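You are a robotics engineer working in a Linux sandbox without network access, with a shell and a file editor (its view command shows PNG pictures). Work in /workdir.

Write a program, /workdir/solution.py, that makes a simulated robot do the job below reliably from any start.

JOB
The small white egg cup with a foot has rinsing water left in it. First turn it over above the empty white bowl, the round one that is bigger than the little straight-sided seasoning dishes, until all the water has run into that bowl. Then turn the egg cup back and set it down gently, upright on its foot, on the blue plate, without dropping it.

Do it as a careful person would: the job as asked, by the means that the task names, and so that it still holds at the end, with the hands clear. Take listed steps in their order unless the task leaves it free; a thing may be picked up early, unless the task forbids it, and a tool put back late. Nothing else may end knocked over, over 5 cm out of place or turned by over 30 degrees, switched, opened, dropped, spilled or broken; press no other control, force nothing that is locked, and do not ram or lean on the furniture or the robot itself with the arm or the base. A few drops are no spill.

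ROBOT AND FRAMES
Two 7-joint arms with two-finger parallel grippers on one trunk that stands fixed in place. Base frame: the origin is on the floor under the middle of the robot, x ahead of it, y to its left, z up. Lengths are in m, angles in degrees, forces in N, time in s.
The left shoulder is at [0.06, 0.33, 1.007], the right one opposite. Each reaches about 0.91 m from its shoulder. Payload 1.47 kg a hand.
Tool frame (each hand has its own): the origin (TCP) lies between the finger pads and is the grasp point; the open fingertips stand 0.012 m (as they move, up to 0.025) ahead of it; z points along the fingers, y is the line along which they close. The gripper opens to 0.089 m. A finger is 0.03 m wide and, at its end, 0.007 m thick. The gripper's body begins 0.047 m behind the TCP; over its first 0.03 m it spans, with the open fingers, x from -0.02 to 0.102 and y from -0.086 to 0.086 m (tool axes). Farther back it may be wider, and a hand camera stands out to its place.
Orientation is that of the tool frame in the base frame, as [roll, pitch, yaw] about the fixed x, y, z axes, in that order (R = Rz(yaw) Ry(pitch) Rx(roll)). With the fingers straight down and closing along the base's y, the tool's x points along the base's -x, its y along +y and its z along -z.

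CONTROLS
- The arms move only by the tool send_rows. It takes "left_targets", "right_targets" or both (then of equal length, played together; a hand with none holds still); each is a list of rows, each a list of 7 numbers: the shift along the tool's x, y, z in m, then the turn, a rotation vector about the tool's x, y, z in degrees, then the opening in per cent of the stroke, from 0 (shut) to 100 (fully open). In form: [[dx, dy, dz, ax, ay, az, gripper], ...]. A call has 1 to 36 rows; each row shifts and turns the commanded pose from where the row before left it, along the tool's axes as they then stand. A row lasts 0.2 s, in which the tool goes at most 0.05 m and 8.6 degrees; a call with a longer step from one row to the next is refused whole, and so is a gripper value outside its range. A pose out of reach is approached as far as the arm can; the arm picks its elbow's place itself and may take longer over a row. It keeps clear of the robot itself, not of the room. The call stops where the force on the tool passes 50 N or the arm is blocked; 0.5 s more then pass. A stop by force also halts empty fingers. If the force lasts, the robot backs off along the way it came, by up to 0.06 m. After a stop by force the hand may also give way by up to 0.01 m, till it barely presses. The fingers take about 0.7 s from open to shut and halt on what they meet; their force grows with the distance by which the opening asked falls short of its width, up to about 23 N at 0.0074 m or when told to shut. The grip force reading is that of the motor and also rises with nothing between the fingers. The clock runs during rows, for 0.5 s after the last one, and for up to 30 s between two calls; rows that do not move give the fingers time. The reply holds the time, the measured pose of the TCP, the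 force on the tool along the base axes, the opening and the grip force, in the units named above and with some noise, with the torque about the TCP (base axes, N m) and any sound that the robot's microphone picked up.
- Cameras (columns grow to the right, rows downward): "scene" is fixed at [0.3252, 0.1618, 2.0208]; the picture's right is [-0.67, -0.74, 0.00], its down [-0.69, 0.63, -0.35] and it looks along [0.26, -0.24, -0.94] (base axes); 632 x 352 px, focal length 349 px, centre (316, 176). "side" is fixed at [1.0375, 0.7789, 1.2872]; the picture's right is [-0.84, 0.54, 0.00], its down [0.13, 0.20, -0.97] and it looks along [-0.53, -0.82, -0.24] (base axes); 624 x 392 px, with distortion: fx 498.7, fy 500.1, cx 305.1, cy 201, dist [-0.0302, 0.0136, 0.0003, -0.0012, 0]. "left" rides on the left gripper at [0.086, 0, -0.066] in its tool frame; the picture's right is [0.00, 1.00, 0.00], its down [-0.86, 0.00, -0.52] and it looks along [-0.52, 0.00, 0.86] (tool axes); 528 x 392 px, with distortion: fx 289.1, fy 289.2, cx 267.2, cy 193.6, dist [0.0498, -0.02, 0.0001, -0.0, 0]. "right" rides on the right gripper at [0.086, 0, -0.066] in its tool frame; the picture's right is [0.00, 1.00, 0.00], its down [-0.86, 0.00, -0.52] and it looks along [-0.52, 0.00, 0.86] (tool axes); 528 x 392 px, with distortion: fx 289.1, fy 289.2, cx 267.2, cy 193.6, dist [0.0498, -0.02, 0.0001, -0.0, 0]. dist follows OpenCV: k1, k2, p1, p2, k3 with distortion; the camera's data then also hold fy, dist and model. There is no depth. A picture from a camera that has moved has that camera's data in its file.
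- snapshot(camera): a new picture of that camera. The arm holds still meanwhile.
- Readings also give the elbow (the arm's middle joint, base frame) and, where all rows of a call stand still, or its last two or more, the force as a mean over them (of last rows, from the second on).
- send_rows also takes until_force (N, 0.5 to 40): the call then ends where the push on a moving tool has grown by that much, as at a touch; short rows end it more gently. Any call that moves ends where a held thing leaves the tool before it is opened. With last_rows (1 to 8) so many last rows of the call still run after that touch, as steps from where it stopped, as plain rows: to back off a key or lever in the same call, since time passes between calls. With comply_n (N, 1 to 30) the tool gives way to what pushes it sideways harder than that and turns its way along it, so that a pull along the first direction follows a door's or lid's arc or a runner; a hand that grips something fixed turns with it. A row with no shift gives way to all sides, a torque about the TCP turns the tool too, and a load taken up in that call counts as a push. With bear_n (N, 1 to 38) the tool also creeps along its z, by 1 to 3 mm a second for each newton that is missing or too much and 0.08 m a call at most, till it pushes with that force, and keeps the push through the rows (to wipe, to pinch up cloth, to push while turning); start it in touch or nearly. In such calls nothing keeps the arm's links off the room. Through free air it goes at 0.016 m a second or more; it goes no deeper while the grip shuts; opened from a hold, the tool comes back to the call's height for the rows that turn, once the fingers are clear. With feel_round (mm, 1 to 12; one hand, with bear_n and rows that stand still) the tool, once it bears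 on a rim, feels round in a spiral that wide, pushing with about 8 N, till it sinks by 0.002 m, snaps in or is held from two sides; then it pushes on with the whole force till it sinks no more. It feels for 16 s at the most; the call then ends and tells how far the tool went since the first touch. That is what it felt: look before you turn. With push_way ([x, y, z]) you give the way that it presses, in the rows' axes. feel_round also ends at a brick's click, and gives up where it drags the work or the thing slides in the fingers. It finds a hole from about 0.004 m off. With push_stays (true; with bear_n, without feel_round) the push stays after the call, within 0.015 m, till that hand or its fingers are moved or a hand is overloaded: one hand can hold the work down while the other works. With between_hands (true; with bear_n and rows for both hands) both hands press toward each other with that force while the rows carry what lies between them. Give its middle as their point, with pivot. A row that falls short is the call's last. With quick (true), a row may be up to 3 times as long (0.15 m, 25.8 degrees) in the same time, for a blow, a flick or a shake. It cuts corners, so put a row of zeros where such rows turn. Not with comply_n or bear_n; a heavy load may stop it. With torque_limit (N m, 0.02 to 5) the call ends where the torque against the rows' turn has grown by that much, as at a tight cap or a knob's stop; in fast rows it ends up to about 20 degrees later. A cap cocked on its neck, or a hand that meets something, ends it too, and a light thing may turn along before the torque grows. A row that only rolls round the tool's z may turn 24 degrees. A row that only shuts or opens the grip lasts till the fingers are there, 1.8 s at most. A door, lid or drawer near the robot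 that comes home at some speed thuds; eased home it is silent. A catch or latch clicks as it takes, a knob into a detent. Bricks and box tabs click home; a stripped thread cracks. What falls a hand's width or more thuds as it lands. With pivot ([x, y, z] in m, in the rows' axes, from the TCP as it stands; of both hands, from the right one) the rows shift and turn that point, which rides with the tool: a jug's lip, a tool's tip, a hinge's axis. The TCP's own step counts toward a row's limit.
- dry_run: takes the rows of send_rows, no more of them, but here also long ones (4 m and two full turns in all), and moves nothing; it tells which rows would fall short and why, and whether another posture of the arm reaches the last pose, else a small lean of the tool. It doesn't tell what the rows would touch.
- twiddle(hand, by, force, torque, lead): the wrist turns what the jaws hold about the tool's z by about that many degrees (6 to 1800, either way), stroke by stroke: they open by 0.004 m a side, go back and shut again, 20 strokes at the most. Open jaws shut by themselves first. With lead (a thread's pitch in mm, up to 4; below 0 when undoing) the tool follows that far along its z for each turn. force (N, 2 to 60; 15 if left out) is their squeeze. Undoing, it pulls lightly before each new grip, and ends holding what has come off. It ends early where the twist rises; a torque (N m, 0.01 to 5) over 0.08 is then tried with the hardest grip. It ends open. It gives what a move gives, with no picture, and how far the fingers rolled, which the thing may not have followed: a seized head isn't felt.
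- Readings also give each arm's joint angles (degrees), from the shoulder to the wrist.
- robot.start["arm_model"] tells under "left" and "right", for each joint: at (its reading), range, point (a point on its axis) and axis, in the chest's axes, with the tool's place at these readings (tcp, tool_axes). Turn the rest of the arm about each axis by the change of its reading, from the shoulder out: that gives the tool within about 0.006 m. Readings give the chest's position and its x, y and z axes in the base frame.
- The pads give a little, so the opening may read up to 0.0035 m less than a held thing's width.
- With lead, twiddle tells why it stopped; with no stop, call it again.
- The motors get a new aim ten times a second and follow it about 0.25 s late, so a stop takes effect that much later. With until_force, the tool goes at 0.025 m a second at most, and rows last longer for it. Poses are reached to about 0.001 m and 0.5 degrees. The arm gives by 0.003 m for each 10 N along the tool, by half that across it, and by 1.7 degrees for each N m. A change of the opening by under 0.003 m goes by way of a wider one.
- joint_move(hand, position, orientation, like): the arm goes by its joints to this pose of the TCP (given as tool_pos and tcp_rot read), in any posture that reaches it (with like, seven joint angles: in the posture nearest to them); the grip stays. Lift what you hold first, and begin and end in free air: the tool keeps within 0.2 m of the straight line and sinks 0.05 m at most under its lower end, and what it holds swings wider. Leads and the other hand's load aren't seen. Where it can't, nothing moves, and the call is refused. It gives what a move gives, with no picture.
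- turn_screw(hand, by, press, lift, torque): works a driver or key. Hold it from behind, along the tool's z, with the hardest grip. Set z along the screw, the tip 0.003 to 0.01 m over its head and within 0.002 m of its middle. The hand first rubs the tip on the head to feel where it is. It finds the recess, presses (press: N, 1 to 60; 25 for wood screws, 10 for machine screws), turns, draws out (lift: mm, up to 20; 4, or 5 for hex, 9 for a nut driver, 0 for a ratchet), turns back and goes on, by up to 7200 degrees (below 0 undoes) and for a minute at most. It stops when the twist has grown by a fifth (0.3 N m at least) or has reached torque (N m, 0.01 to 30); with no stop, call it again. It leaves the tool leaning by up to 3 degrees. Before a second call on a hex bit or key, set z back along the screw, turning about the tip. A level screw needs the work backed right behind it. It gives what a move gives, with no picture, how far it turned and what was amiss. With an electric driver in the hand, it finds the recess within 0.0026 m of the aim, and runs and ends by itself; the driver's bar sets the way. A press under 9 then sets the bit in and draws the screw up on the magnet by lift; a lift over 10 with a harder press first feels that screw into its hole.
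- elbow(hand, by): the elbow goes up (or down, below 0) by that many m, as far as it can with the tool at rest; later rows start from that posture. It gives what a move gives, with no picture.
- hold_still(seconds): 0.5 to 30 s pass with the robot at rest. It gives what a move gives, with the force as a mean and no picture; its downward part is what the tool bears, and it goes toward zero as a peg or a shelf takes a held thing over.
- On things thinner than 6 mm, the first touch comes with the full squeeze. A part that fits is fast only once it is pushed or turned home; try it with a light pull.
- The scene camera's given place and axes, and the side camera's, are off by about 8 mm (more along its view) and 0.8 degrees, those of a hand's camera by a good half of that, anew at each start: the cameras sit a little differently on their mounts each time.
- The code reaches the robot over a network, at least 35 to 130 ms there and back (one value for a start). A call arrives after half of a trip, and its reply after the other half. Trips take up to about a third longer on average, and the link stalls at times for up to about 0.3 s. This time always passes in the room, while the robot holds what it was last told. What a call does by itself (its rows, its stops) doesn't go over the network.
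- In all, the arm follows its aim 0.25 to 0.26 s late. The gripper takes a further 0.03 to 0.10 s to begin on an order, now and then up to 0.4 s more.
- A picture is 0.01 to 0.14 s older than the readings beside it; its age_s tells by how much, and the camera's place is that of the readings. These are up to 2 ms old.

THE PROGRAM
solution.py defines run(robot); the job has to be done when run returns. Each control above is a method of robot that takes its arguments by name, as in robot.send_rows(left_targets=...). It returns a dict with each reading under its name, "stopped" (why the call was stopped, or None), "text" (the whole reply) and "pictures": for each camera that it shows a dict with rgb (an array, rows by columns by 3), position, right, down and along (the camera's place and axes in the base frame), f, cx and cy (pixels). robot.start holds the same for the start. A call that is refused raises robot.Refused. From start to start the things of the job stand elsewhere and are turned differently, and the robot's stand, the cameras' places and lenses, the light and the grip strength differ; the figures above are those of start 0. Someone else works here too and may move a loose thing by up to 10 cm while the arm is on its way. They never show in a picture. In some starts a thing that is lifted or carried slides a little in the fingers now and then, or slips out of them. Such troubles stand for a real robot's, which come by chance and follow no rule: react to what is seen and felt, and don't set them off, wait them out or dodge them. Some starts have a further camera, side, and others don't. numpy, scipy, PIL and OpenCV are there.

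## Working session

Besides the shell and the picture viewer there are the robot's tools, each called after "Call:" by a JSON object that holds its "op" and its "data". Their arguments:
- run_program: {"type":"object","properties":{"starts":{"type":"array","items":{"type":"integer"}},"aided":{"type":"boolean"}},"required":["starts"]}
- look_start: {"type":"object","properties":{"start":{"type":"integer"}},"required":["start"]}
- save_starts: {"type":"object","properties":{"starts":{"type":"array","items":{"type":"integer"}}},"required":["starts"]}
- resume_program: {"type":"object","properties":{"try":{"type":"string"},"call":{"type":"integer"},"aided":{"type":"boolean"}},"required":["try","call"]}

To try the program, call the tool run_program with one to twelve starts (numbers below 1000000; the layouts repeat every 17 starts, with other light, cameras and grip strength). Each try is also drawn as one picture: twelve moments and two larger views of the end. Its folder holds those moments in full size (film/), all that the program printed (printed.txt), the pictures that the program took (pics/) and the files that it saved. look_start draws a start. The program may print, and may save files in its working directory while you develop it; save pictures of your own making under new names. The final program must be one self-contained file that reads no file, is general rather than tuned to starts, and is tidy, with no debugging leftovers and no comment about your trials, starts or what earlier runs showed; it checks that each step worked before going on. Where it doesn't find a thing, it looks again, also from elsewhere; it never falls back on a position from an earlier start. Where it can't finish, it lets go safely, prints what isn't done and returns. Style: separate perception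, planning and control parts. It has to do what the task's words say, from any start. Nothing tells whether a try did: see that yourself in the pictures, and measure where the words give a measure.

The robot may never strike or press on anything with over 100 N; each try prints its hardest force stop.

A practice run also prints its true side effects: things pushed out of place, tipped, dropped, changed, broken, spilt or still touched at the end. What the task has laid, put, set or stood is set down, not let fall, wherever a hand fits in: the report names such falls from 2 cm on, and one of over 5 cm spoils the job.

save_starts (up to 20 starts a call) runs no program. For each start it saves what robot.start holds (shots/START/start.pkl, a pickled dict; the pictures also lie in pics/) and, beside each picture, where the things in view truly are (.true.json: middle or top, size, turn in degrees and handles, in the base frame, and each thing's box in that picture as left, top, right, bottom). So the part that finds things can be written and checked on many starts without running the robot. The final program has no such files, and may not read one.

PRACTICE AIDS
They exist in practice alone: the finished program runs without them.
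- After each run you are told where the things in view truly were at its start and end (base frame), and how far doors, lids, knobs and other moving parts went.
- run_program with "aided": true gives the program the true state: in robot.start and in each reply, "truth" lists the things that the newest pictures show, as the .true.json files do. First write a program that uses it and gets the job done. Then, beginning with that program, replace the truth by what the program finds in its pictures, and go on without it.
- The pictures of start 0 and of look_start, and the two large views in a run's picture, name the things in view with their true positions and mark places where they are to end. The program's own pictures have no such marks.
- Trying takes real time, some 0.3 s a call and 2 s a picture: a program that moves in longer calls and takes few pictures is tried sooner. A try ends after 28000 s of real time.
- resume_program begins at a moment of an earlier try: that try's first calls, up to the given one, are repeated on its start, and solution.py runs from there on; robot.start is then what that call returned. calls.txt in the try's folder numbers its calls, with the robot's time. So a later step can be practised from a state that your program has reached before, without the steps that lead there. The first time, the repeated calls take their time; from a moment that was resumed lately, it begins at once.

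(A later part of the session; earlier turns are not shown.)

```bash
cd /workdir && ls -la . src dev && wc -l src/*.py && cat src/a_head.py
```

```text
.:
total 92
drwxr-xr-x  9 agent agent  4096 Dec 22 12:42 .
drwxr-xr-x 22 root  root   4096 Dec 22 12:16 ..
drwxr-xr-x  2 agent agent  4096 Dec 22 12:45 dev
drwxr-xr-x  2 agent agent  4096 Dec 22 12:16 pics
drwxr-xr-x 96 agent agent  4096 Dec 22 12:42 runs
drwxr-xr-x 39 agent agent  4096 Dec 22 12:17 shots
-rw-r--r--  1 agent agent 56010 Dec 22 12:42 solution.py
drwxr-xr-x  2 agent agent  4096 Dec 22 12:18 src
drwxr-xr-x  3 agent agent  4096 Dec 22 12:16 start0
drwxr-xr-x  2 agent agent  4096 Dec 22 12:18 view

dev:
total 380
drwxr-xr-x 2 agent agent  4096 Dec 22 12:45 .
drwxr-xr-x 9 agent agent  4096 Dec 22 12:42 ..
-rw-r--r-- 1 agent agent   314 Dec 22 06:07 build.py
-rw-r--r-- 1 agent agent 51079 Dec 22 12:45 core.py
-rw-r--r-- 1 agent agent  5758 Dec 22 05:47 exp2.py
-rw-r--r-- 1 agent agent  3530 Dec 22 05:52 exp3.py
-rw-r--r-- 1 agent agent  1967 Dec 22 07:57 faults.py
-rw-r--r-- 1 agent agent  2252 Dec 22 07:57 faults_.py
-rw-r--r-- 1 agent agent   585 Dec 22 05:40 fitctl.py
-rw-r--r-- 1 agent agent  4103 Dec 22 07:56 hook.py
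-rw-r--r-- 1 agent agent  1078 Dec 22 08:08 inspect_.py
-rw-r--r-- 1 agent agent  1358 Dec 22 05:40 kin.py
-rw-r--r-- 1 agent agent   899 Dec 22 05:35 lib.py
-rw-r--r-- 1 agent agent   713 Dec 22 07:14 logs.py
-rw-r--r-- 1 agent agent   356 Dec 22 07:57 mkfault.py
-rw-r--r-- 1 agent agent   711 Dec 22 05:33 mont.py
-rw-r--r-- 1 agent agent  2264 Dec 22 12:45 o0.txt
-rw-r--r-- 1 agent agent  2261 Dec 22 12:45 o1.txt
-rw-r--r-- 1 agent agent   826 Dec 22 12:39 pool.py
-rw-r--r-- 1 agent agent   702 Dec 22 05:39 sheet.py
-rw-r--r-- 1 agent agent  1160 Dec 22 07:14 summ.py
-rw-r--r-- 1 agent agent   797 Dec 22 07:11 t_cal.py
-rw-r--r-- 1 agent agent   371 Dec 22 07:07 t_coll.py
-rw-r--r-- 1 agent agent   432 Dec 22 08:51 t_film.py
-rw-r--r-- 1 agent agent   968 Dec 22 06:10 t_fing.py
-rw-r--r-- 1 agent agent   985 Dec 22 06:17 t_fuse.py
-rw-r--r-- 1 agent agent   780 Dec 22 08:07 t_fw.py
-rw-r--r-- 1 agent agent   793 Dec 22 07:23 t_h5.py
-rw-r--r-- 1 agent agent  1488 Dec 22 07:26 t_h6.py
-rw-r--r-- 1 agent agent   639 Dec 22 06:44 t_held.py
-rw-r--r-- 1 agent agent  2071 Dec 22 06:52 t_held2.py
-rw-r--r-- 1 agent agent  2297 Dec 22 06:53 t_held3.py
-rw-r--r-- 1 agent agent   826 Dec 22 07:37 t_held4.py
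-rw-r--r-- 1 agent agent  1382 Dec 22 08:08 t_insp.py
-rw-r--r-- 1 agent agent  1036 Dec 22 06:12 t_links.py
-rw-r--r-- 1 agent agent  1447 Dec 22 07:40 t_odd.py
-rw-r--r-- 1 agent agent  1116 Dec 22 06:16 t_plan.py
-rw-r--r-- 1 agent agent  1241 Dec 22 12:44 t_pool.py
-rw-r--r-- 1 agent agent   623 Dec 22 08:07 t_pour.py
-rw-r--r-- 1 agent agent  1381 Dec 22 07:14 t_rand.py
-rw-r--r-- 1 agent agent   518 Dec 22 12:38 t_raw.py
-rw-r--r-- 1 agent agent  1092 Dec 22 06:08 t_rect.py
-rw-r--r-- 1 agent agent   810 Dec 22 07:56 t_replay.py
-rw-r--r-- 1 agent agent   985 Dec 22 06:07 t_search.py
-rw-r--r-- 1 agent agent  2122 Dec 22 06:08 t_search2.py
-rw-r--r-- 1 agent agent  1181 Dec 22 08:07 t_spill.py
-rw-r--r-- 1 agent agent  1873 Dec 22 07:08 t_sweep.py
-rw-r--r-- 1 agent agent  1664 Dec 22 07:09 t_sweep2.py
-rw-r--r-- 1 agent agent  2139 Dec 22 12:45 t_swiv.py
-rw-r--r-- 1 agent agent  1003 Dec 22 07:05 t_thr.py
-rw-r--r-- 1 agent agent   828 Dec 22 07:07 t_weak.py
-rw-r--r-- 1 agent agent  1033 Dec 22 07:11 t_wet.py
-rw-r--r-- 1 agent agent 50037 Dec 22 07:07 thr0.pkl
-rw-r--r-- 1 agent agent 52197 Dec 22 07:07 thr1.pkl
-rwxr-xr-x 1 agent agent   278 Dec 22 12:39 variant.sh
-rw-r--r-- 1 agent agent   844 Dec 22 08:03 watch.py
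-rw-r--r-- 1 agent agent  1203 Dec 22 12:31 watch2.py

src:
total 64
drwxr-xr-x 2 agent agent  4096 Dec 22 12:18 .
drwxr-xr-x 9 agent agent  4096 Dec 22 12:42 ..
-rw-r--r-- 1 agent agent  3986 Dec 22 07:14 a_head.py
-rw-r--r-- 1 agent agent 13662 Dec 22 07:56 b_perc.py
-rw-r--r-- 1 agent agent 15682 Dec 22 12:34 c_plan.py
-rw-r--r-- 1 agent agent 17749 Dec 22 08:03 d_ctrl.py
   99 src/a_head.py
  276 src/b_perc.py
  330 src/c_plan.py
  422 src/d_ctrl.py
 1127 total
"""Empty the egg cup into the white bowl, then stand it on the blue plate.

The cup is taken from the side with the fingers pitched down, turned over
about the part of its lip that faces away from the hand, and set down by
touch. Lengths are in m and angles in degrees, in the robot's base frame.
"""
from collections import namedtuple
from contextlib import suppress
from functools import lru_cache
from itertools import combinations, product

import cv2
import numpy as np
from scipy.spatial.transform import Rotation

# =============================================================================
# Dimensions and geometry
# =============================================================================

UP = np.array([0.0, 0.0, 1.0])
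COUNTER = 0.90                      # height of the worktop

# A round dish: its rim shows in one channel of a picture as a bright ring of
# radius crest, and clutter can match that ring up to the given score.
Dish = namedtuple("Dish", "name radius height channel crest clutter")
CUP = Dish("egg cup", 0.025, 0.062, "grey", 0.0238, 0.55)
BOWL = Dish("bowl", 0.0625, 0.055, "grey", 0.0605, 0.36)
PLATE = Dish("plate", 0.135, 0.025, "blue", 0.131, 0.22)

CUP_FOOT = 0.021                    # radius of the egg cup's foot
PLATE_FLOOR = 0.006                 # height of the plate's flat middle
PLATE_FLAT = 0.045                  # how far from that middle the egg cup still stands flat
STROKE = 0.089                      # full opening of the fingers

# A pose of the tool is [x, y, z, yaw, pitch, roll]. With all three angles zero
# the fingers point ahead and the hand's camera is on top; pitch points them down.
LEVEL_TOOL = np.array([[0.0, 0.0, 1.0], [0.0, -1.0, 0.0], [1.0, 0.0, 0.0]])


def axes_of(pose):
    return Rotation.from_euler("ZYX", pose[3:], degrees=True).as_matrix() @ LEVEL_TOOL


def unit(vector):
    return vector / np.linalg.norm(vector, axis=-1, keepdims=True)


def heading(yaw):
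    return np.array([np.cos(np.radians(yaw)), np.sin(np.radians(yaw)), 0.0])


def apart(a, b):
    """Level distance between two places."""
    return float(np.hypot(*(a[:2] - b[:2])))


def spokes(axis, count):
    """Unit vectors spread evenly round an axis."""
    first = unit(np.cross(axis, np.eye(3)[np.argmin(np.abs(axis))]))
    angles = np.linspace(0, 2 * np.pi, count, endpoint=False)[:, None]
    return np.cos(angles) * first + np.sin(angles) * np.cross(axis, first)


def block(*spans):
    """Corners, edge middles and face middles of a box."""
    return np.array(list(product(*(np.linspace(low, high, 3) for low, high in spans))))


BALL = unit(np.array([p for p in product((-1.0, 0.0, 1.0), repeat=3) if any(p)]))


@lru_cache(maxsize=8)
def hand_parts(gap):
    """The gripper as convex point clouds in the tool frame, for a finger gap."""
    inner = gap / 2
    tip = 0.025 - 0.013 * (gap / STROKE) ** 2.5
    parts = [
        block((-0.020, 0.020), (-0.050, 0.050), (-0.080, -0.047)),      # palm
        block((-0.038, 0.038), (-0.045, 0.045), (-0.160, -0.090)),      # body
        block((-0.063, -0.020), (-0.018, 0.018), (-0.120, -0.082)),     # box under the body
        block((0.075, 0.115), (-0.016, 0.016), (-0.098, -0.058)),       # camera
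    ]
    for side in (np.array([1, 1, 1]), np.array([1, -1, 1])):
        finger = block((-0.016, 0.016), (inner, inner + 0.011), (tip - 0.045, tip))
        lever = block((-0.016, 0.016), (inner - 0.002, inner + 0.024), (-0.060, tip - 0.036))
        knuckle = block((-0.012, 0.012), (0.040, 0.062 + 0.27 * gap), (-0.090, -0.047))
        parts += [finger * side, lever * side, knuckle * side]
    return parts


# The egg cup in the hand: the middle of its foot and its axis, in the tool frame.
Hold = namedtuple("Hold", "foot axis")


def cup_part(hold):
    """The held egg cup as a convex point cloud in the tool frame."""
    outward = spokes(hold.axis, 16)
    return hold.foot + np.vstack([CUP_FOOT * outward, CUP.radius * outward + CUP.height * hold.axis])
```

```bash
cd /workdir && cat src/c_plan.py
```

```text
# =============================================================================
# Planning
# =============================================================================

class Chain:
    """The kinematics of one arm, with joint angles in radians."""

    def __init__(self, start, hand):
        model = start["arm_model"][hand]
        chest, origin = np.array(start["chest axes"]), np.array(start["chest position"])
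        self.at, self.limits = np.radians(model["at"]), np.radians(model["range"])
        self.points = np.array(model["point"]) @ chest + origin
        self.directions = unit(np.array(model["axis"]) @ chest)
        self.tcp = np.array(model["tcp"]) @ chest + origin
        self.axes = Rotation.from_matrix((np.array(model["tool_axes"]) @ chest).T).as_matrix()
        self.shoulder = self.points[1]

    def frames(self, joints):
        """The TCP, the tool's axes, and a point on and the direction of each joint's axis."""
        turns = Rotation.from_rotvec(self.directions * (joints - self.at)[:, None]).as_matrix()
        turn, shift = np.eye(3), np.zeros(3)
        points, directions = np.empty((7, 3)), np.empty((7, 3))
        for i, own in enumerate(turns):
            points[i], directions[i] = turn @ self.points[i] + shift, turn @ self.directions[i]
            turn = turn @ own
            shift = points[i] - turn @ self.points[i]
        return turn @ self.tcp + shift, turn @ self.axes, points, directions

    def follow(self, joints, pose, tries=8):
        """The least joint motion that reaches a pose, which is how the arm itself moves.

        Returns the joints and how freely the arm can move on from there, or None.
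        """
        wanted = axes_of(pose)
        for _ in range(tries):
            tcp, axes, points, directions = self.frames(joints)
            error = np.r_[pose[:3] - tcp, cv2.Rodrigues(wanted @ axes.T)[0].ravel()]
            jacobian = np.vstack([np.cross(directions, tcp - points).T, directions.T])
            square = jacobian @ jacobian.T
            if np.abs(error).max() < 5e-4:
                return joints, np.sqrt(max(np.linalg.eigvalsh(square)[0], 0))
            change = jacobian.T @ np.linalg.solve(square + 1e-5 * np.eye(6), error)
            joints = joints + change * min(1.0, 0.3 / np.abs(change).max())
        return None

    def bearing(self, place):
        """The yaw that points from the shoulder to a place."""
        return np.degrees(np.arctan2(*(place - self.shoulder)[1::-1]))

    def posture(self, pose):
        """Joints for a pose, elbow up and with the wrist's joints mid-range, or None."""
        bearing = self.bearing(pose[:3])
        joints = np.radians([bearing * np.sign(self.directions[0, 2]), 25, 0, 110, 0, -20, 0])
        ahead = np.r_[pose[:3], bearing, pose[4:]]
        for step in np.linspace(ahead, pose, 6):
            reached = self.follow(joints, step, 25)
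            if reached:
                joints = reached[0]
        return joints if reached else None

    def parking(self, joints):
        """These joints with the first turned so that the hand is out at the arm's own side."""
        turn = np.sign(self.shoulder[1]) * 50 - self.bearing(self.frames(joints)[0])
        first = joints[0] + np.radians(turn) * np.sign(self.directions[0, 2])
        return np.r_[np.clip(first, *(0.95 * self.limits[0])), joints[1:]]

    def parts(self, joints, gap):
        """The arm's links, then the gripper's parts, as convex point clouds in the base frame."""
        tcp, axes, points, directions = self.frames(joints)
        shoulder, elbow, wrist, flange = points[[1, 3, 5, 6]]
        bend, hinge = directions[3], directions[5]
        forearm = wrist - 0.21 * directions[4] * np.sign(directions[4] @ (wrist - elbow))
        links = (
            (0.062, shoulder, points[2], elbow + 0.03 * bend),
            (0.055, elbow + 0.03 * bend, elbow - 0.08 * bend, forearm),
            (0.048, forearm, (forearm + wrist) / 2, wrist - 0.065 * hinge, wrist),
            (0.045, wrist, flange - 0.11 * axes[:, 2], flange - 0.04 * axes[:, 2]),
        )
        return ([(np.array(centres)[:, None] + radius * BALL).reshape(-1, 3) for radius, *centres in links]
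                + [tcp + part @ axes.T for part in hand_parts(gap)])


# A planned step: its cost, the arm's joints at its end and the poses it goes through.
Plan = namedtuple("Plan", "cost joints path")

GRIP_HEIGHT = 0.049                 # of the TCP over the foot
CARRY_HEIGHT = 0.072                # of the foot over the counter: clears all three dishes
HELD_GAP = 2 * CUP.radius
DRY_TILT = 18                       # the water is still well below the lip
DRAINED_TILT = 125                  # the water has left
OUT_OF_REACH = 100                  # cost of a step that an arm can't do
PITCHES = (30, 42, 55)              # of the grasp; the flattest suits the pour best
YAW_OFFSETS = (0, 15, -15, 30, -30, 45, -45, 60, -60)       # from the line that leads from the shoulder


def hold_at(pitch):
    """The hold that a grasp at this pitch gives."""
    axis = np.array([np.cos(np.radians(pitch)), 0.0, -np.sin(np.radians(pitch))])
    return Hold(-GRIP_HEIGHT * axis, axis)


def pose_with(down, point, place, yaw):
    """The pose in which the tool's direction down is plumb and its point is at the place."""
    pose = np.array([0, 0, 0, yaw, np.degrees(np.arcsin(down[2])),
                     np.degrees(np.arctan2(down[1], -down[0]))])
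    pose[:3] = place - axes_of(pose) @ point
    return pose


def upright(hold, place, yaw):
    """The pose that has the held cup upright with its foot at the place."""
    return pose_with(-hold.axis, hold.foot, place, yaw)


def moved(pose, shift):
    return np.r_[pose[:3] + shift, pose[3:]]


def carried(hold, place, yaw):
    """The pose that has the held cup upright over the place, at carrying height."""
    return upright(hold, np.array([*place[:2], COUNTER + CARRY_HEIGHT]), yaw)


def standoff(grasp, distance=0.085):
    """A pose from which the open fingers go straight on to the cup."""
    return moved(grasp, -distance * axes_of(grasp)[:, 2])


def viewpoint(grasp):
    """A pose well above the dishes that has the cup in the middle of the hand's picture."""
    return moved(grasp, 0.19 * UP - 0.11 * heading(grasp[3]))


def resample(path, step, turn):
    """Even steps along a path, none longer than step or turn; without the first pose."""
    path = np.asarray(path, float)
    turns = Rotation.from_euler("ZYX", path[:, 3:], degrees=True)
    lengths = np.maximum(np.linalg.norm(np.diff(path[:, :3], axis=0), axis=1) / step,
                         np.degrees((turns[:-1].inv() * turns[1:]).magnitude()) / turn)
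    marks = np.r_[0, np.cumsum(lengths + 1e-9)]
    at = np.linspace(0, marks[-1], int(np.ceil(marks[-1])) + 1)[1:]
    return np.stack([np.interp(at, marks, column) for column in path.T], axis=1)


def headroom(points, dishes):
    """The least height of the points over the counter and the (dish, place) pairs."""
    below = np.full(len(points), COUNTER)
    for dish, place in dishes:
        over = np.linalg.norm(points[:, :2] - place[:2], axis=1) < dish.radius + 0.012
        below[over] = np.maximum(below[over], place[2] + dish.height)
    return float(np.min(points[:, 2] - below))


def rehearse(chain, joints, path, dishes, gap, budget=np.inf):
    """Play a path through on the model of the arm.

    The cost grows with the joints' travel, and near joint limits, singular
    postures and obstacles. Returns None where the path can't be run safely.
    """
    cost, least_room, least_spare = 0.0, np.inf, np.inf
    for pose in resample(path, 0.025, 7):
        reached = chain.follow(joints, pose)
        if reached is None:
            return None
        cost += np.linalg.norm(reached[0] - joints) + 10 * max(0.04 - reached[1], 0)
        joints = reached[0]
        parts = chain.parts(joints, gap)
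        least_room = min(least_room, headroom(np.vstack(parts[4:]), dishes),
                         headroom(np.vstack(parts[1:4]), dishes) - 0.008)
        least_spare = min(least_spare, np.min(np.abs(joints[:, None] - chain.limits)))
        if least_room < 0.005 or least_spare < 0.1 or reached[1] < 0.012 or cost > budget:
            return None
    return Plan(cost + 100 * max(0.015 - least_room, 0) + 4 * max(0.4 - least_spare, 0), joints, path)


def cheapest(chain, joints, options, dishes, gap):
    """The best Plan among (extra cost, path) options, or None.

    Without joints, each path starts from a fresh posture.
    """
    best = None
    for extra, path in options:
        budget = best.cost - extra if best else np.inf
        start = joints if joints is not None else chain.posture(path[0])
        plan = rehearse(chain, start, path, dishes, gap, budget) if start is not None else None
        if plan and plan.cost < budget:
            best = plan._replace(cost=plan.cost + extra)
    return best


def yaws(chain, place, offsets=YAW_OFFSETS):
    """(extra cost, yaw) for a place; the hand stays on the robot's side, clear of the clutter."""
    options = [(offset, chain.bearing(place) + offset) for offset in offsets]
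    return [(0.012 * abs(offset) + 0.03 * max(abs(yaw) - 45, 0), yaw)
            for offset, yaw in options if abs(yaw) <= 75]


def plan_pick(chain, cup, dishes, offsets):
    """Viewpoint, standoff, grasp and lift, from a fresh posture."""
    def options():
        for pitch, (extra, yaw) in product(PITCHES, yaws(chain, cup, offsets)):
            grasp = upright(hold_at(pitch), cup, yaw)
            yield (extra + 0.25 * (pitch - PITCHES[0]),
                   [viewpoint(grasp), standoff(grasp), grasp, carried(hold_at(pitch), cup, yaw)])
    return cheapest(chain, None, options(), dishes, STROKE)


def pouring_path(hold, bowl, yaw, side, swing, tilts):
    """Poses that tilt the held cup with its lowest lip over the bowl.

    The water leaves between the fingertips, a little to one side, so that the
    hand rolls round the cup instead of passing over it. While water can cling
    to the outside and run back toward the foot, the lip leads the bowl's
    middle. It stays as low as the hand's clearance allows. swing shares the
    roll out to the yaw.
    """
    outward = unit(np.cross(hold.axis, [0, 1, 0]))
    spout = unit(0.866 * outward + 0.5 * side * np.cross(outward, hold.axis))
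    lip = hold.foot + CUP.height * hold.axis + CUP.radius * spout
    body = np.vstack(hand_parts(HELD_GAP) + [cup_part(hold)])
    leads = np.interp(tilts, (DRY_TILT, 35, 70, 110), (0, 0.018, 0.018, 0))
    path = []
    for tilt, lead in zip(np.radians(tilts), leads):
        down = np.sin(tilt) * spout - np.cos(tilt) * hold.axis
        ahead = np.cos(tilt) * spout + np.sin(tilt) * hold.axis
        pose = pose_with(down, lip - lead * ahead, bowl, yaw - side * swing * np.cos(min(tilt * 1.3, np.pi)))
        points = pose[:3] + body @ axes_of(pose).T
        wrist = pose[2] - 0.25 * axes_of(pose)[2, 2] - 0.13 * np.cos(np.radians(pose[4]))
        pose[2] += max(0.016 - headroom(points, [(BOWL, bowl)]), COUNTER + 0.03 - wrist,
                       COUNTER + BOWL.height + 0.012 - points[:, 2].min() if tilt < 0.5 else 0)
        path.append(pose)
    path = np.array(path)
    path[:, 5] = np.degrees(np.unwrap(np.radians(path[:, 5])))
    padded = np.pad(path[:, 2], 1, mode="edge")
    path[:, 2] = np.maximum(path[:, 2], (padded[:-2] + padded[2:]) / 2)
    return path


def tilt_of(pose, hold):
    return np.degrees(np.arccos(np.clip((axes_of(pose) @ hold.axis)[2], -1, 1)))


def plan_pour(chain, joints, pose, hold, bowl, dishes):
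    """From the pose to over the bowl and on till the cup is turned over."""
    def options(last):
        tilts = np.linspace(0, last, 28)
        for (extra, yaw), side, swing in product(yaws(chain, bowl), (1, -1), (0, 25)):
            yield extra, np.vstack([pose, pouring_path(hold, bowl, yaw, side, swing, tilts)])
    for shortfall, last in enumerate((165, 150, 135)):
        plan = cheapest(chain, joints, options(last), dishes, HELD_GAP)
        if plan:
            back = plan.path[:0:-1]
            home = rehearse(chain, plan.joints, back, dishes, HELD_GAP)
            if home:
                return Plan(plan.cost + 4 * shortfall, home.joints, plan.path)
    return None


def plan_set_down(chain, joints, pose, hold, spots, dishes):
    """From the pose to over one of the (extra cost, place) spots, down to it and away."""
    def options():
        for penalty, place in spots:
            for extra, yaw in yaws(chain, place)[:5]:
                down = upright(hold, place, yaw)
                yield penalty + extra, [pose, carried(hold, place, yaw), down, standoff(down)]
    return cheapest(chain, joints, options(), dishes, STROKE)


def plan_lookout(chain, joints, pose, hold, place, dishes):
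    """To a viewpoint over the place: from the pose, or without joints from a fresh posture."""
    views = [(extra, viewpoint(upright(hold, place, yaw))) for extra, yaw in yaws(chain, place)]
    options = [(extra, [moved(view, 0.01 * UP) if joints is None else pose, view]) for extra, view in views]
    return cheapest(chain, joints, options, dishes, STROKE)


def plate_spots(chain, plate):
    """The plate's middle, then places on its flat floor that are nearer to the arm."""
    back = -heading(chain.bearing(plate))
    return [(100 * offset, plate + PLATE_FLOOR * UP + offset * back) for offset in (0, 0.015, 0.03)]


def counter_spots(layout):
    """Free places on the counter, between those known to lie on it, the most central first."""
    lines = [np.linspace(a, b, 25) for a, b in combinations(layout.places.values(), 2)]
    spots = []
    for x, y, _ in sorted(np.vstack(lines), key=lambda spot: abs(spot[1])):
        spot = np.array([x, y, COUNTER])
        if (all(apart(spot, place) > dish.radius + 0.06 for dish, place in layout.obstacles())
                and all(apart(spot, other) > 0.045 for other in spots)):
            spots.append(spot)
    return spots[:6]


def cost_after(chain, pick, layout, emptied):
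    """The cost of the steps that follow a pick, with OUT_OF_REACH for each that the arm can't do."""
    dishes, joints, pose = layout.obstacles(), pick.joints, pick.path[-1]
    hold, cost = hold_at(pose[4]), 0.0
    if not emptied:
        pour = plan_pour(chain, joints, pose, hold, layout.places[BOWL], dishes)
        if pour is None:
            return 2 * OUT_OF_REACH
        cost, joints, pose = pour.cost, pour.joints, pour.path[1]
    down = plan_set_down(chain, joints, pose, hold, plate_spots(chain, layout.places[PLATE]), dishes)
    return cost + (down.cost if down else OUT_OF_REACH)


def gets_on(pick, emptied):
    """Whether at least the next step can follow a pick from choose_arm."""
    return pick is not None and pick.cost < OUT_OF_REACH * (1 if emptied else 2)


def choose_arm(chains, cup, layout, emptied):
    """The hand that gets furthest with the job from this place of the cup, and its Plan for the pick.

    The Plan's cost is that of all the steps. Where the easiest grasp leads
    nowhere, grasps from either side are tried, which leave the elbow elsewhere.
    """
    hand = best = None
    for offsets in (YAW_OFFSETS, (-45, -60), (45, 60)):
        for name, chain in chains.items():
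            pick = plan_pick(chain, cup, layout.obstacles(), offsets)
            if pick:
                pick = pick._replace(cost=pick.cost + cost_after(chain, pick, layout, emptied))
                if best is None or pick.cost < best.cost:
                    hand, best = name, pick
        if gets_on(best, emptied):
            break
    return hand, best
```

```bash
cd /workdir && cat src/d_ctrl.py
```

```text
# =============================================================================
# Control
# =============================================================================

HANDS = ("right", "left")
MAX_ROWS = 36
MAX_STEPS = 20
MOVED = 0.018                       # a dish this far from where it was has been moved
SLID = 0.006                        # a held cup this far from where it was has slid
LOOKOUTS = [np.array([0.72, y, COUNTER]) for y in (-0.05, -0.40, 0.30)]


class Setback(Exception):
    """A step didn't work out: get clear, look again and go on."""


class DeadEnd(Exception):
    """The job can't be finished."""


class Arm:
    """One arm, with its latest readings."""

    def __init__(self, robot, hand):
        self.robot, self.hand = robot, hand
        self.chain = Chain(robot.start, hand)
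        self.opening = 100
        self.parked = False
        self.read(robot.start)

    def read(self, reply):
        """Take the readings from a reply. Returns why the call was stopped, if it was."""
        self.tcp = np.array(reply[f"{self.hand}_tool_pos"])
        self.axes = Rotation.from_euler("xyz", reply[f"{self.hand}_tcp_rot"], degrees=True).as_matrix()
        self.joints = np.radians(reply[f"{self.hand}_joint angles"])
        self.gap = reply[f"{self.hand}_finger_gap"]
        return reply.get("stopped")

    @property
    def pose(self):
        return np.r_[self.tcp, Rotation.from_matrix(self.axes @ LEVEL_TOOL.T).as_euler("ZYX", degrees=True)]

    def grips_cup(self):
        return self.opening == 0 and HELD_GAP - 0.012 < self.gap < HELD_GAP + 0.006

    def to_base(self, points):
        return self.tcp + points @ self.axes.T

    def links(self):
        return self.chain.parts(self.joints, STROKE)[:4]

    def gripper(self):
        return [self.to_base(part) for part in hand_parts(round(self.gap, 3))]

    def send(self, rows, **options):
        rows = [[*map(float, row), self.opening] for row in rows]
        return self.read(self.robot.send_rows(**{f"{self.hand}_targets": rows}, **options))

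    def check_at(self, pose):
        turn = Rotation.from_matrix(self.axes.T @ axes_of(pose)).magnitude()
        if np.linalg.norm(pose[:3] - self.tcp) > 0.008 or turn > np.radians(3):
            raise Setback(f"the {self.hand} hand fell short of its aim")

    def play(self, path, step, turn, **options):
        """Go through the poses in even rows. Returns why the arm was stopped, if it was."""
        here = self.pose
        here[5] += 360 * round((path[0][5] - here[5]) / 360)
        poses = resample(np.vstack([here, *path]), step, turn)
        for first in range(0, len(poses), MAX_ROWS):
            tcp, axes, rows = self.tcp, self.axes, []
            for pose in poses[first:first + MAX_ROWS]:
                turn_by = Rotation.from_matrix(axes.T @ axes_of(pose)).as_rotvec(degrees=True)
                rows.append(np.r_[axes.T @ (pose[:3] - tcp), turn_by])
                tcp, axes = pose[:3], axes_of(pose)
            stopped = self.send(rows, **options)
            if stopped:
                return stopped
            self.check_at(pose)
        return None

    def follow(self, path, step=0.012, turn=4):
        stopped = self.play(path, step, turn)
        if stopped:
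            raise Setback(stopped)

    def touch_down(self, pose):
        """Sink slowly to a little under the pose. Returns whether something was met."""
        return bool(self.play([moved(pose, -0.015 * UP)], 0.002, 4, until_force=2.5))

    def swing(self, position, axes, joints):
        """Go through free air to a place and turn of the tool, in the posture nearest to the joints."""
        angles = Rotation.from_matrix(axes).as_euler("xyz", degrees=True)
        stopped = self.read(self.robot.joint_move(hand=self.hand, position=position.tolist(),
                                                  orientation=angles.tolist(), like=np.degrees(joints).tolist()))
        if stopped:
            raise Setback(stopped)

    def swing_to(self, pose):
        self.parked = False
        self.swing(pose[:3], axes_of(pose), self.chain.posture(pose))
        self.check_at(pose)

    def park(self):
        """Draw the hand in and turn the arm to its own side, out of the way and out of the pictures."""
        if self.parked:
            return
        excess = apart(self.tcp, self.chain.shoulder) - 0.55
        if excess > 0:
            self.follow([moved(self.pose, -excess * heading(self.chain.bearing(self.tcp)))], 0.03)
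        joints = self.chain.parking(self.joints)
        self.swing(*self.chain.frames(joints)[:2], joints)
        self.parked = True

    def grip(self, opening):
        self.opening = opening
        self.send([np.zeros(6)])

    def wait(self, seconds):
        self.read(self.robot.hold_still(seconds=seconds))


class Cameras:
    """Takes pictures and sets each camera's mounting error right."""

    def __init__(self, robot, arms):
        self.robot, self.arms = robot, arms
        self.fixed = [name for name in robot.start["pictures"] if name not in HANDS]
        self.errors = {name: np.zeros(3) for name in robot.start["pictures"]}

    def picture(self, name):
        return self.robot.snapshot(camera=name)["pictures"][name]

    def calibrate(self, hand, picture):
        """Find a hand camera's error from a picture that shows its fingers fully open."""
        error, support = mount_error(View(picture), self.arms[hand].tcp, self.arms[hand].axes)
        if support > 0.5:
            self.errors[hand] = error

    def view(self, name, picture):
        if name in HANDS:
            return View(picture, self.arms[name].axes @ self.errors[name], slack=0.008)
        return View(picture, self.errors[name])

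    def masked_view(self, name, picture):
        view = self.view(name, picture)
        for hand, arm in self.arms.items():
            view.hide(arm.gripper() if hand == name else arm.gripper() + arm.links())
        return view


class Job:
    """The steps of the job, and how far it has come."""

    def __init__(self, robot):
        self.robot = robot
        self.arms = {hand: Arm(robot, hand) for hand in HANDS}
        self.chains = {hand: arm.chain for hand, arm in self.arms.items()}
        self.cameras = Cameras(robot, self.arms)
        self.layout = Layout()
        self.arm = self.arms[HANDS[0]]      # the arm at work
        self.hold = None                    # how it holds the cup, if it does
        self.fullest = 0.0                  # the sharpest waterline seen in the cup
        self.turned_over = self.emptied = False

    # ---- looking ------------------------------------------------------------

    def survey(self):
        """Calibrate the cameras and find the three dishes."""
        cameras, pictures = self.cameras, self.robot.start["pictures"]
        for hand in HANDS:
            cameras.calibrate(hand, pictures[hand])
        views = {name: cameras.masked_view(name, picture) for name, picture in pictures.items()}
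        unseen = [dish for dish in (PLATE, BOWL, CUP) if not self.layout.update(list(views.values()), dish)]
        for name in cameras.fixed:
            cameras.errors[name] = self.layout.offset_of(views[name])
        for dish in unseen:
            self.find(dish)

    def look(self, *dishes, anywhere=False):
        """Take new pictures and update the dishes' places. Returns whether the last dish was seen."""
        arm = self.arm
        views = [self.cameras.masked_view(name, self.cameras.picture(name))
                 for name in (arm.hand, *self.cameras.fixed)]
        if self.hold:
            for view in views:
                view.hide([arm.to_base(cup_part(self.hold))])
        return [self.layout.update(views, dish, anywhere) for dish in dishes][-1]

    def confirm(self, *dishes):
        """Make sure that the last of the dishes is still where it was. Returns its small correction."""
        dish = dishes[-1]
        before = self.layout.places[dish]
        if not self.look(*dishes):
            raise Setback(f"the {dish.name} isn't in sight")
        if apart(self.layout.places[dish], before) > MOVED:
            raise Setback(f"the {dish.name} isn't where it was")
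        return self.layout.places[dish] - before

    def find(self, dish):
        """Look for a dish from here, then from above its last place and from along the counter."""
        if self.look(dish):
            return
        last = [self.layout.places[dish]] if dish in self.layout.places else []
        for place in last + LOOKOUTS:
            if self.go_to_lookout(place) and self.look(dish, anywhere=True):
                return
        raise DeadEnd(f"the {dish.name} isn't standing anywhere in sight")

    def go_to_lookout(self, place):
        """Bring a hand's camera over the place. Returns whether that could be done."""
        dishes = self.layout.obstacles()
        if self.hold:
            arm = self.arm
            plan = plan_lookout(arm.chain, arm.joints, arm.pose, self.hold, place, dishes)
            if plan:
                arm.follow(plan.path[1:])
        else:
            hand = min(HANDS, key=lambda name: apart(place, self.chains[name].shoulder))
            plan = plan_lookout(self.chains[hand], None, None, hold_at(PITCHES[0]), place, dishes)
            if plan:
                self.bring_in(hand, plan.path[0])
        return plan is not None

    def look_into_cup(self, hold):
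        """The hold as the hand's camera shows it, or None, and the waterline in the cup."""
        arm = self.arm
        view = self.cameras.view(arm.hand, self.cameras.picture(arm.hand))
        shift, support = held_shift(view, arm.tcp, arm.axes, hold)
        seen = hold._replace(foot=hold.foot + shift) if support > 0.5 else None
        return seen, waterline(view, arm.tcp, arm.axes, seen or hold)

    def check_hold(self):
        """Make sure that the cup is still in the fingers as it was. Returns its waterline."""
        if not self.arm.grips_cup():
            raise Setback("the egg cup isn't in the fingers")
        seen, line = self.look_into_cup(self.hold)
        self.fullest = max(self.fullest, line)
        slide = (seen.foot - self.hold.foot) * [1, 0, 1] if seen else np.zeros(3)
        if np.linalg.norm(slide) > SLID:
            self.hold = self.hold._replace(foot=self.hold.foot + slide)
            raise Setback("the egg cup has slid in the fingers")
        return line

    # ---- the steps ----------------------------------------------------------

    def bring_in(self, hand, pose):
        """Put this hand to work at a pose over the counter, with the other arm out of its way."""
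        for other in HANDS:
            if other != hand:
                self.arms[other].park()
        self.arm = self.arms[hand]
        self.arm.swing_to(pose)
        self.cameras.calibrate(hand, self.cameras.picture(hand))

    def pick(self):
        """Close in on the cup by stages, looking before each, then grasp and lift it."""
        places = self.layout.places
        hand, plan = choose_arm(self.chains, places[CUP], self.layout, self.emptied)
        if plan is None:
            raise DeadEnd("neither arm can take the egg cup")
        self.bring_in(hand, plan.path[0])
        arm, yaw, hold = self.arm, plan.path[0][3], hold_at(plan.path[0][4])
        for distance, step in ((0.085, 0.025), (0.05, 0.012), (0.0, 0.012)):
            self.confirm(PLATE, BOWL, CUP)
            grasp = upright(hold, places[CUP], yaw)
            path = [arm.pose, standoff(grasp, distance), grasp]
            if not rehearse(arm.chain, arm.joints, path, self.layout.obstacles(), STROKE):
                raise Setback("the way to the egg cup isn't clear")
            arm.follow(path[1:2], step)
        seen, _ = self.look_into_cup(hold)
        if seen is None or np.linalg.norm(seen.foot - hold.foot) > 0.009:
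            raise Setback("the egg cup isn't between the fingers")
        arm.grip(0)
        self.hold = hold
        self.check_hold()
        arm.follow([carried(hold, places[CUP], yaw)], 0.01)
        self.check_hold()

    def pour(self):
        """Carry the cup to the bowl, turn it over there and turn it back."""
        arm, hold = self.arm, self.hold
        self.look(PLATE, BOWL)
        plan = plan_pour(arm.chain, arm.joints, arm.pose, hold, self.layout.places[BOWL], self.layout.obstacles())
        if plan is None:
            self.pass_on()
            return
        path = plan.path[1:]
        tilts = np.array([tilt_of(pose, hold) for pose in path])
        dry, drained = np.searchsorted(tilts, [DRY_TILT, DRAINED_TILT]) + 1
        arm.follow(path[:1])
        self.check_hold()
        try:
            arm.follow(path[1:dry], turn=3)
            self.check_hold()
            path[dry:, :3] += self.confirm(BOWL)
            arm.follow(path[dry:drained], 0.02, 4)
            with suppress(Setback):         # by now it does no harm to fall short
                arm.follow(path[drained:], 0.02, 5)
            arm.wait(2)
        finally:
            reached = np.abs(tilts - tilt_of(arm.pose, hold)).argmin()
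            arm.follow(path[reached::-1], 0.02, 5 if reached >= dry else 3)
        again, self.turned_over = self.turned_over, True
        self.emptied = self.check_hold() < 0.6 * self.fullest or again

    def set_on_plate(self):
        arm = self.arm
        self.look(BOWL, PLATE)
        spots = plate_spots(arm.chain, self.layout.places[PLATE])
        plan = plan_set_down(arm.chain, arm.joints, arm.pose, self.hold, spots, self.layout.obstacles())
        if plan is None:
            self.pass_on()
            return
        _, over, down, _ = plan.path
        arm.follow([over], 0.018)
        self.check_hold()
        self.set_down(moved(down, self.confirm(PLATE)))
        self.find(CUP)

    def pass_on(self):
        """Stand the cup on the counter, where a new grasp gets further with the job."""
        plans = [(choose_arm(self.chains, spot, self.layout, self.emptied)[1], spot)
                 for spot in counter_spots(self.layout)]
        self.set_on_counter([(plan.cost, spot) for plan, spot in plans if gets_on(plan, self.emptied)])
        self.find(CUP)

    def set_on_counter(self, spots):
        arm = self.arm
        plan = plan_set_down(arm.chain, arm.joints, arm.pose, self.hold, spots, self.layout.obstacles())
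        if plan is None:
            raise DeadEnd("the next step is out of reach")
        _, over, down, _ = plan.path
        arm.follow([over])
        self.check_hold()
        self.set_down(down)

    def set_down(self, down):
        """Lower the cup till its foot touches, let go and draw the hand back."""
        arm = self.arm
        arm.follow([moved(down, 0.02 * UP)])
        for allowed in (0.005, 0.005, 0.012):
            if not arm.touch_down(down):
                raise Setback("the egg cup's foot met nothing")
            if arm.tcp[2] - down[2] < allowed:
                break
        else:
            raise Setback("the egg cup met something on its way down")
        self.layout.expect(CUP, arm.to_base(self.hold.foot))
        arm.grip(100)
        self.hold = None
        arm.follow([standoff(arm.pose)])
        arm.follow([viewpoint(down)], 0.025)

    # ---- setbacks -----------------------------------------------------------

    def get_clear(self):
        """Bring a held cup upright to carrying height, or an empty hand up over the dishes."""
        arm = self.arm
        if self.hold and not arm.grips_cup():
            self.layout.expect(CUP, arm.to_base(self.hold.foot))
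            self.hold = None
        if self.hold:
            arm.follow([carried(self.hold, arm.to_base(self.hold.foot), arm.pose[3])], 0.01, 3)
        else:
            arm.grip(100)
            arm.follow([moved(arm.pose, max(COUNTER + 0.22 - arm.tcp[2], 0.001) * UP)], 0.02)

    def regroup(self):
        self.get_clear()
        self.find(CUP if not self.hold else PLATE if self.emptied else BOWL)

    def let_go(self):
        """Stand a held cup on the counter and get the hand clear."""
        for _ in range(3):
            with suppress(Setback, DeadEnd, self.robot.Refused):
                self.get_clear()
                if self.hold:
                    self.set_on_counter(list(enumerate(counter_spots(self.layout))))
                return

    # ---- the whole ----------------------------------------------------------

    def do(self):
        self.survey()
        set_back = False
        for _ in range(MAX_STEPS):
            try:
                if set_back:
                    self.regroup()
                    set_back = False
                if self.hold and self.emptied:
                    self.set_on_plate()
                elif self.hold:
                    self.pour()
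                elif self.emptied and self.layout.on_plate(self.layout.places[CUP]):
                    return
                else:
                    self.pick()
            except (Setback, self.robot.Refused) as setback:
                print(f"Setback: {setback}.")
                set_back = True
        raise DeadEnd("there were too many setbacks")

    def left_undone(self):
        steps = ["the egg cup isn't standing on the plate"]
        if not self.emptied:
            steps.insert(0, "the water isn't in the bowl")
        if self.hold:
            steps.append("it is still held, for want of a safe place")
        return "; ".join(steps)


def run(robot):
    job = Job(robot)
    try:
        job.do()
        print("Done: the egg cup is emptied into the bowl and stands on the plate.")
    except (DeadEnd, Setback, robot.Refused) as reason:
        job.let_go()
        print(f"Not done, as {reason}: {job.left_undone()}.")
```

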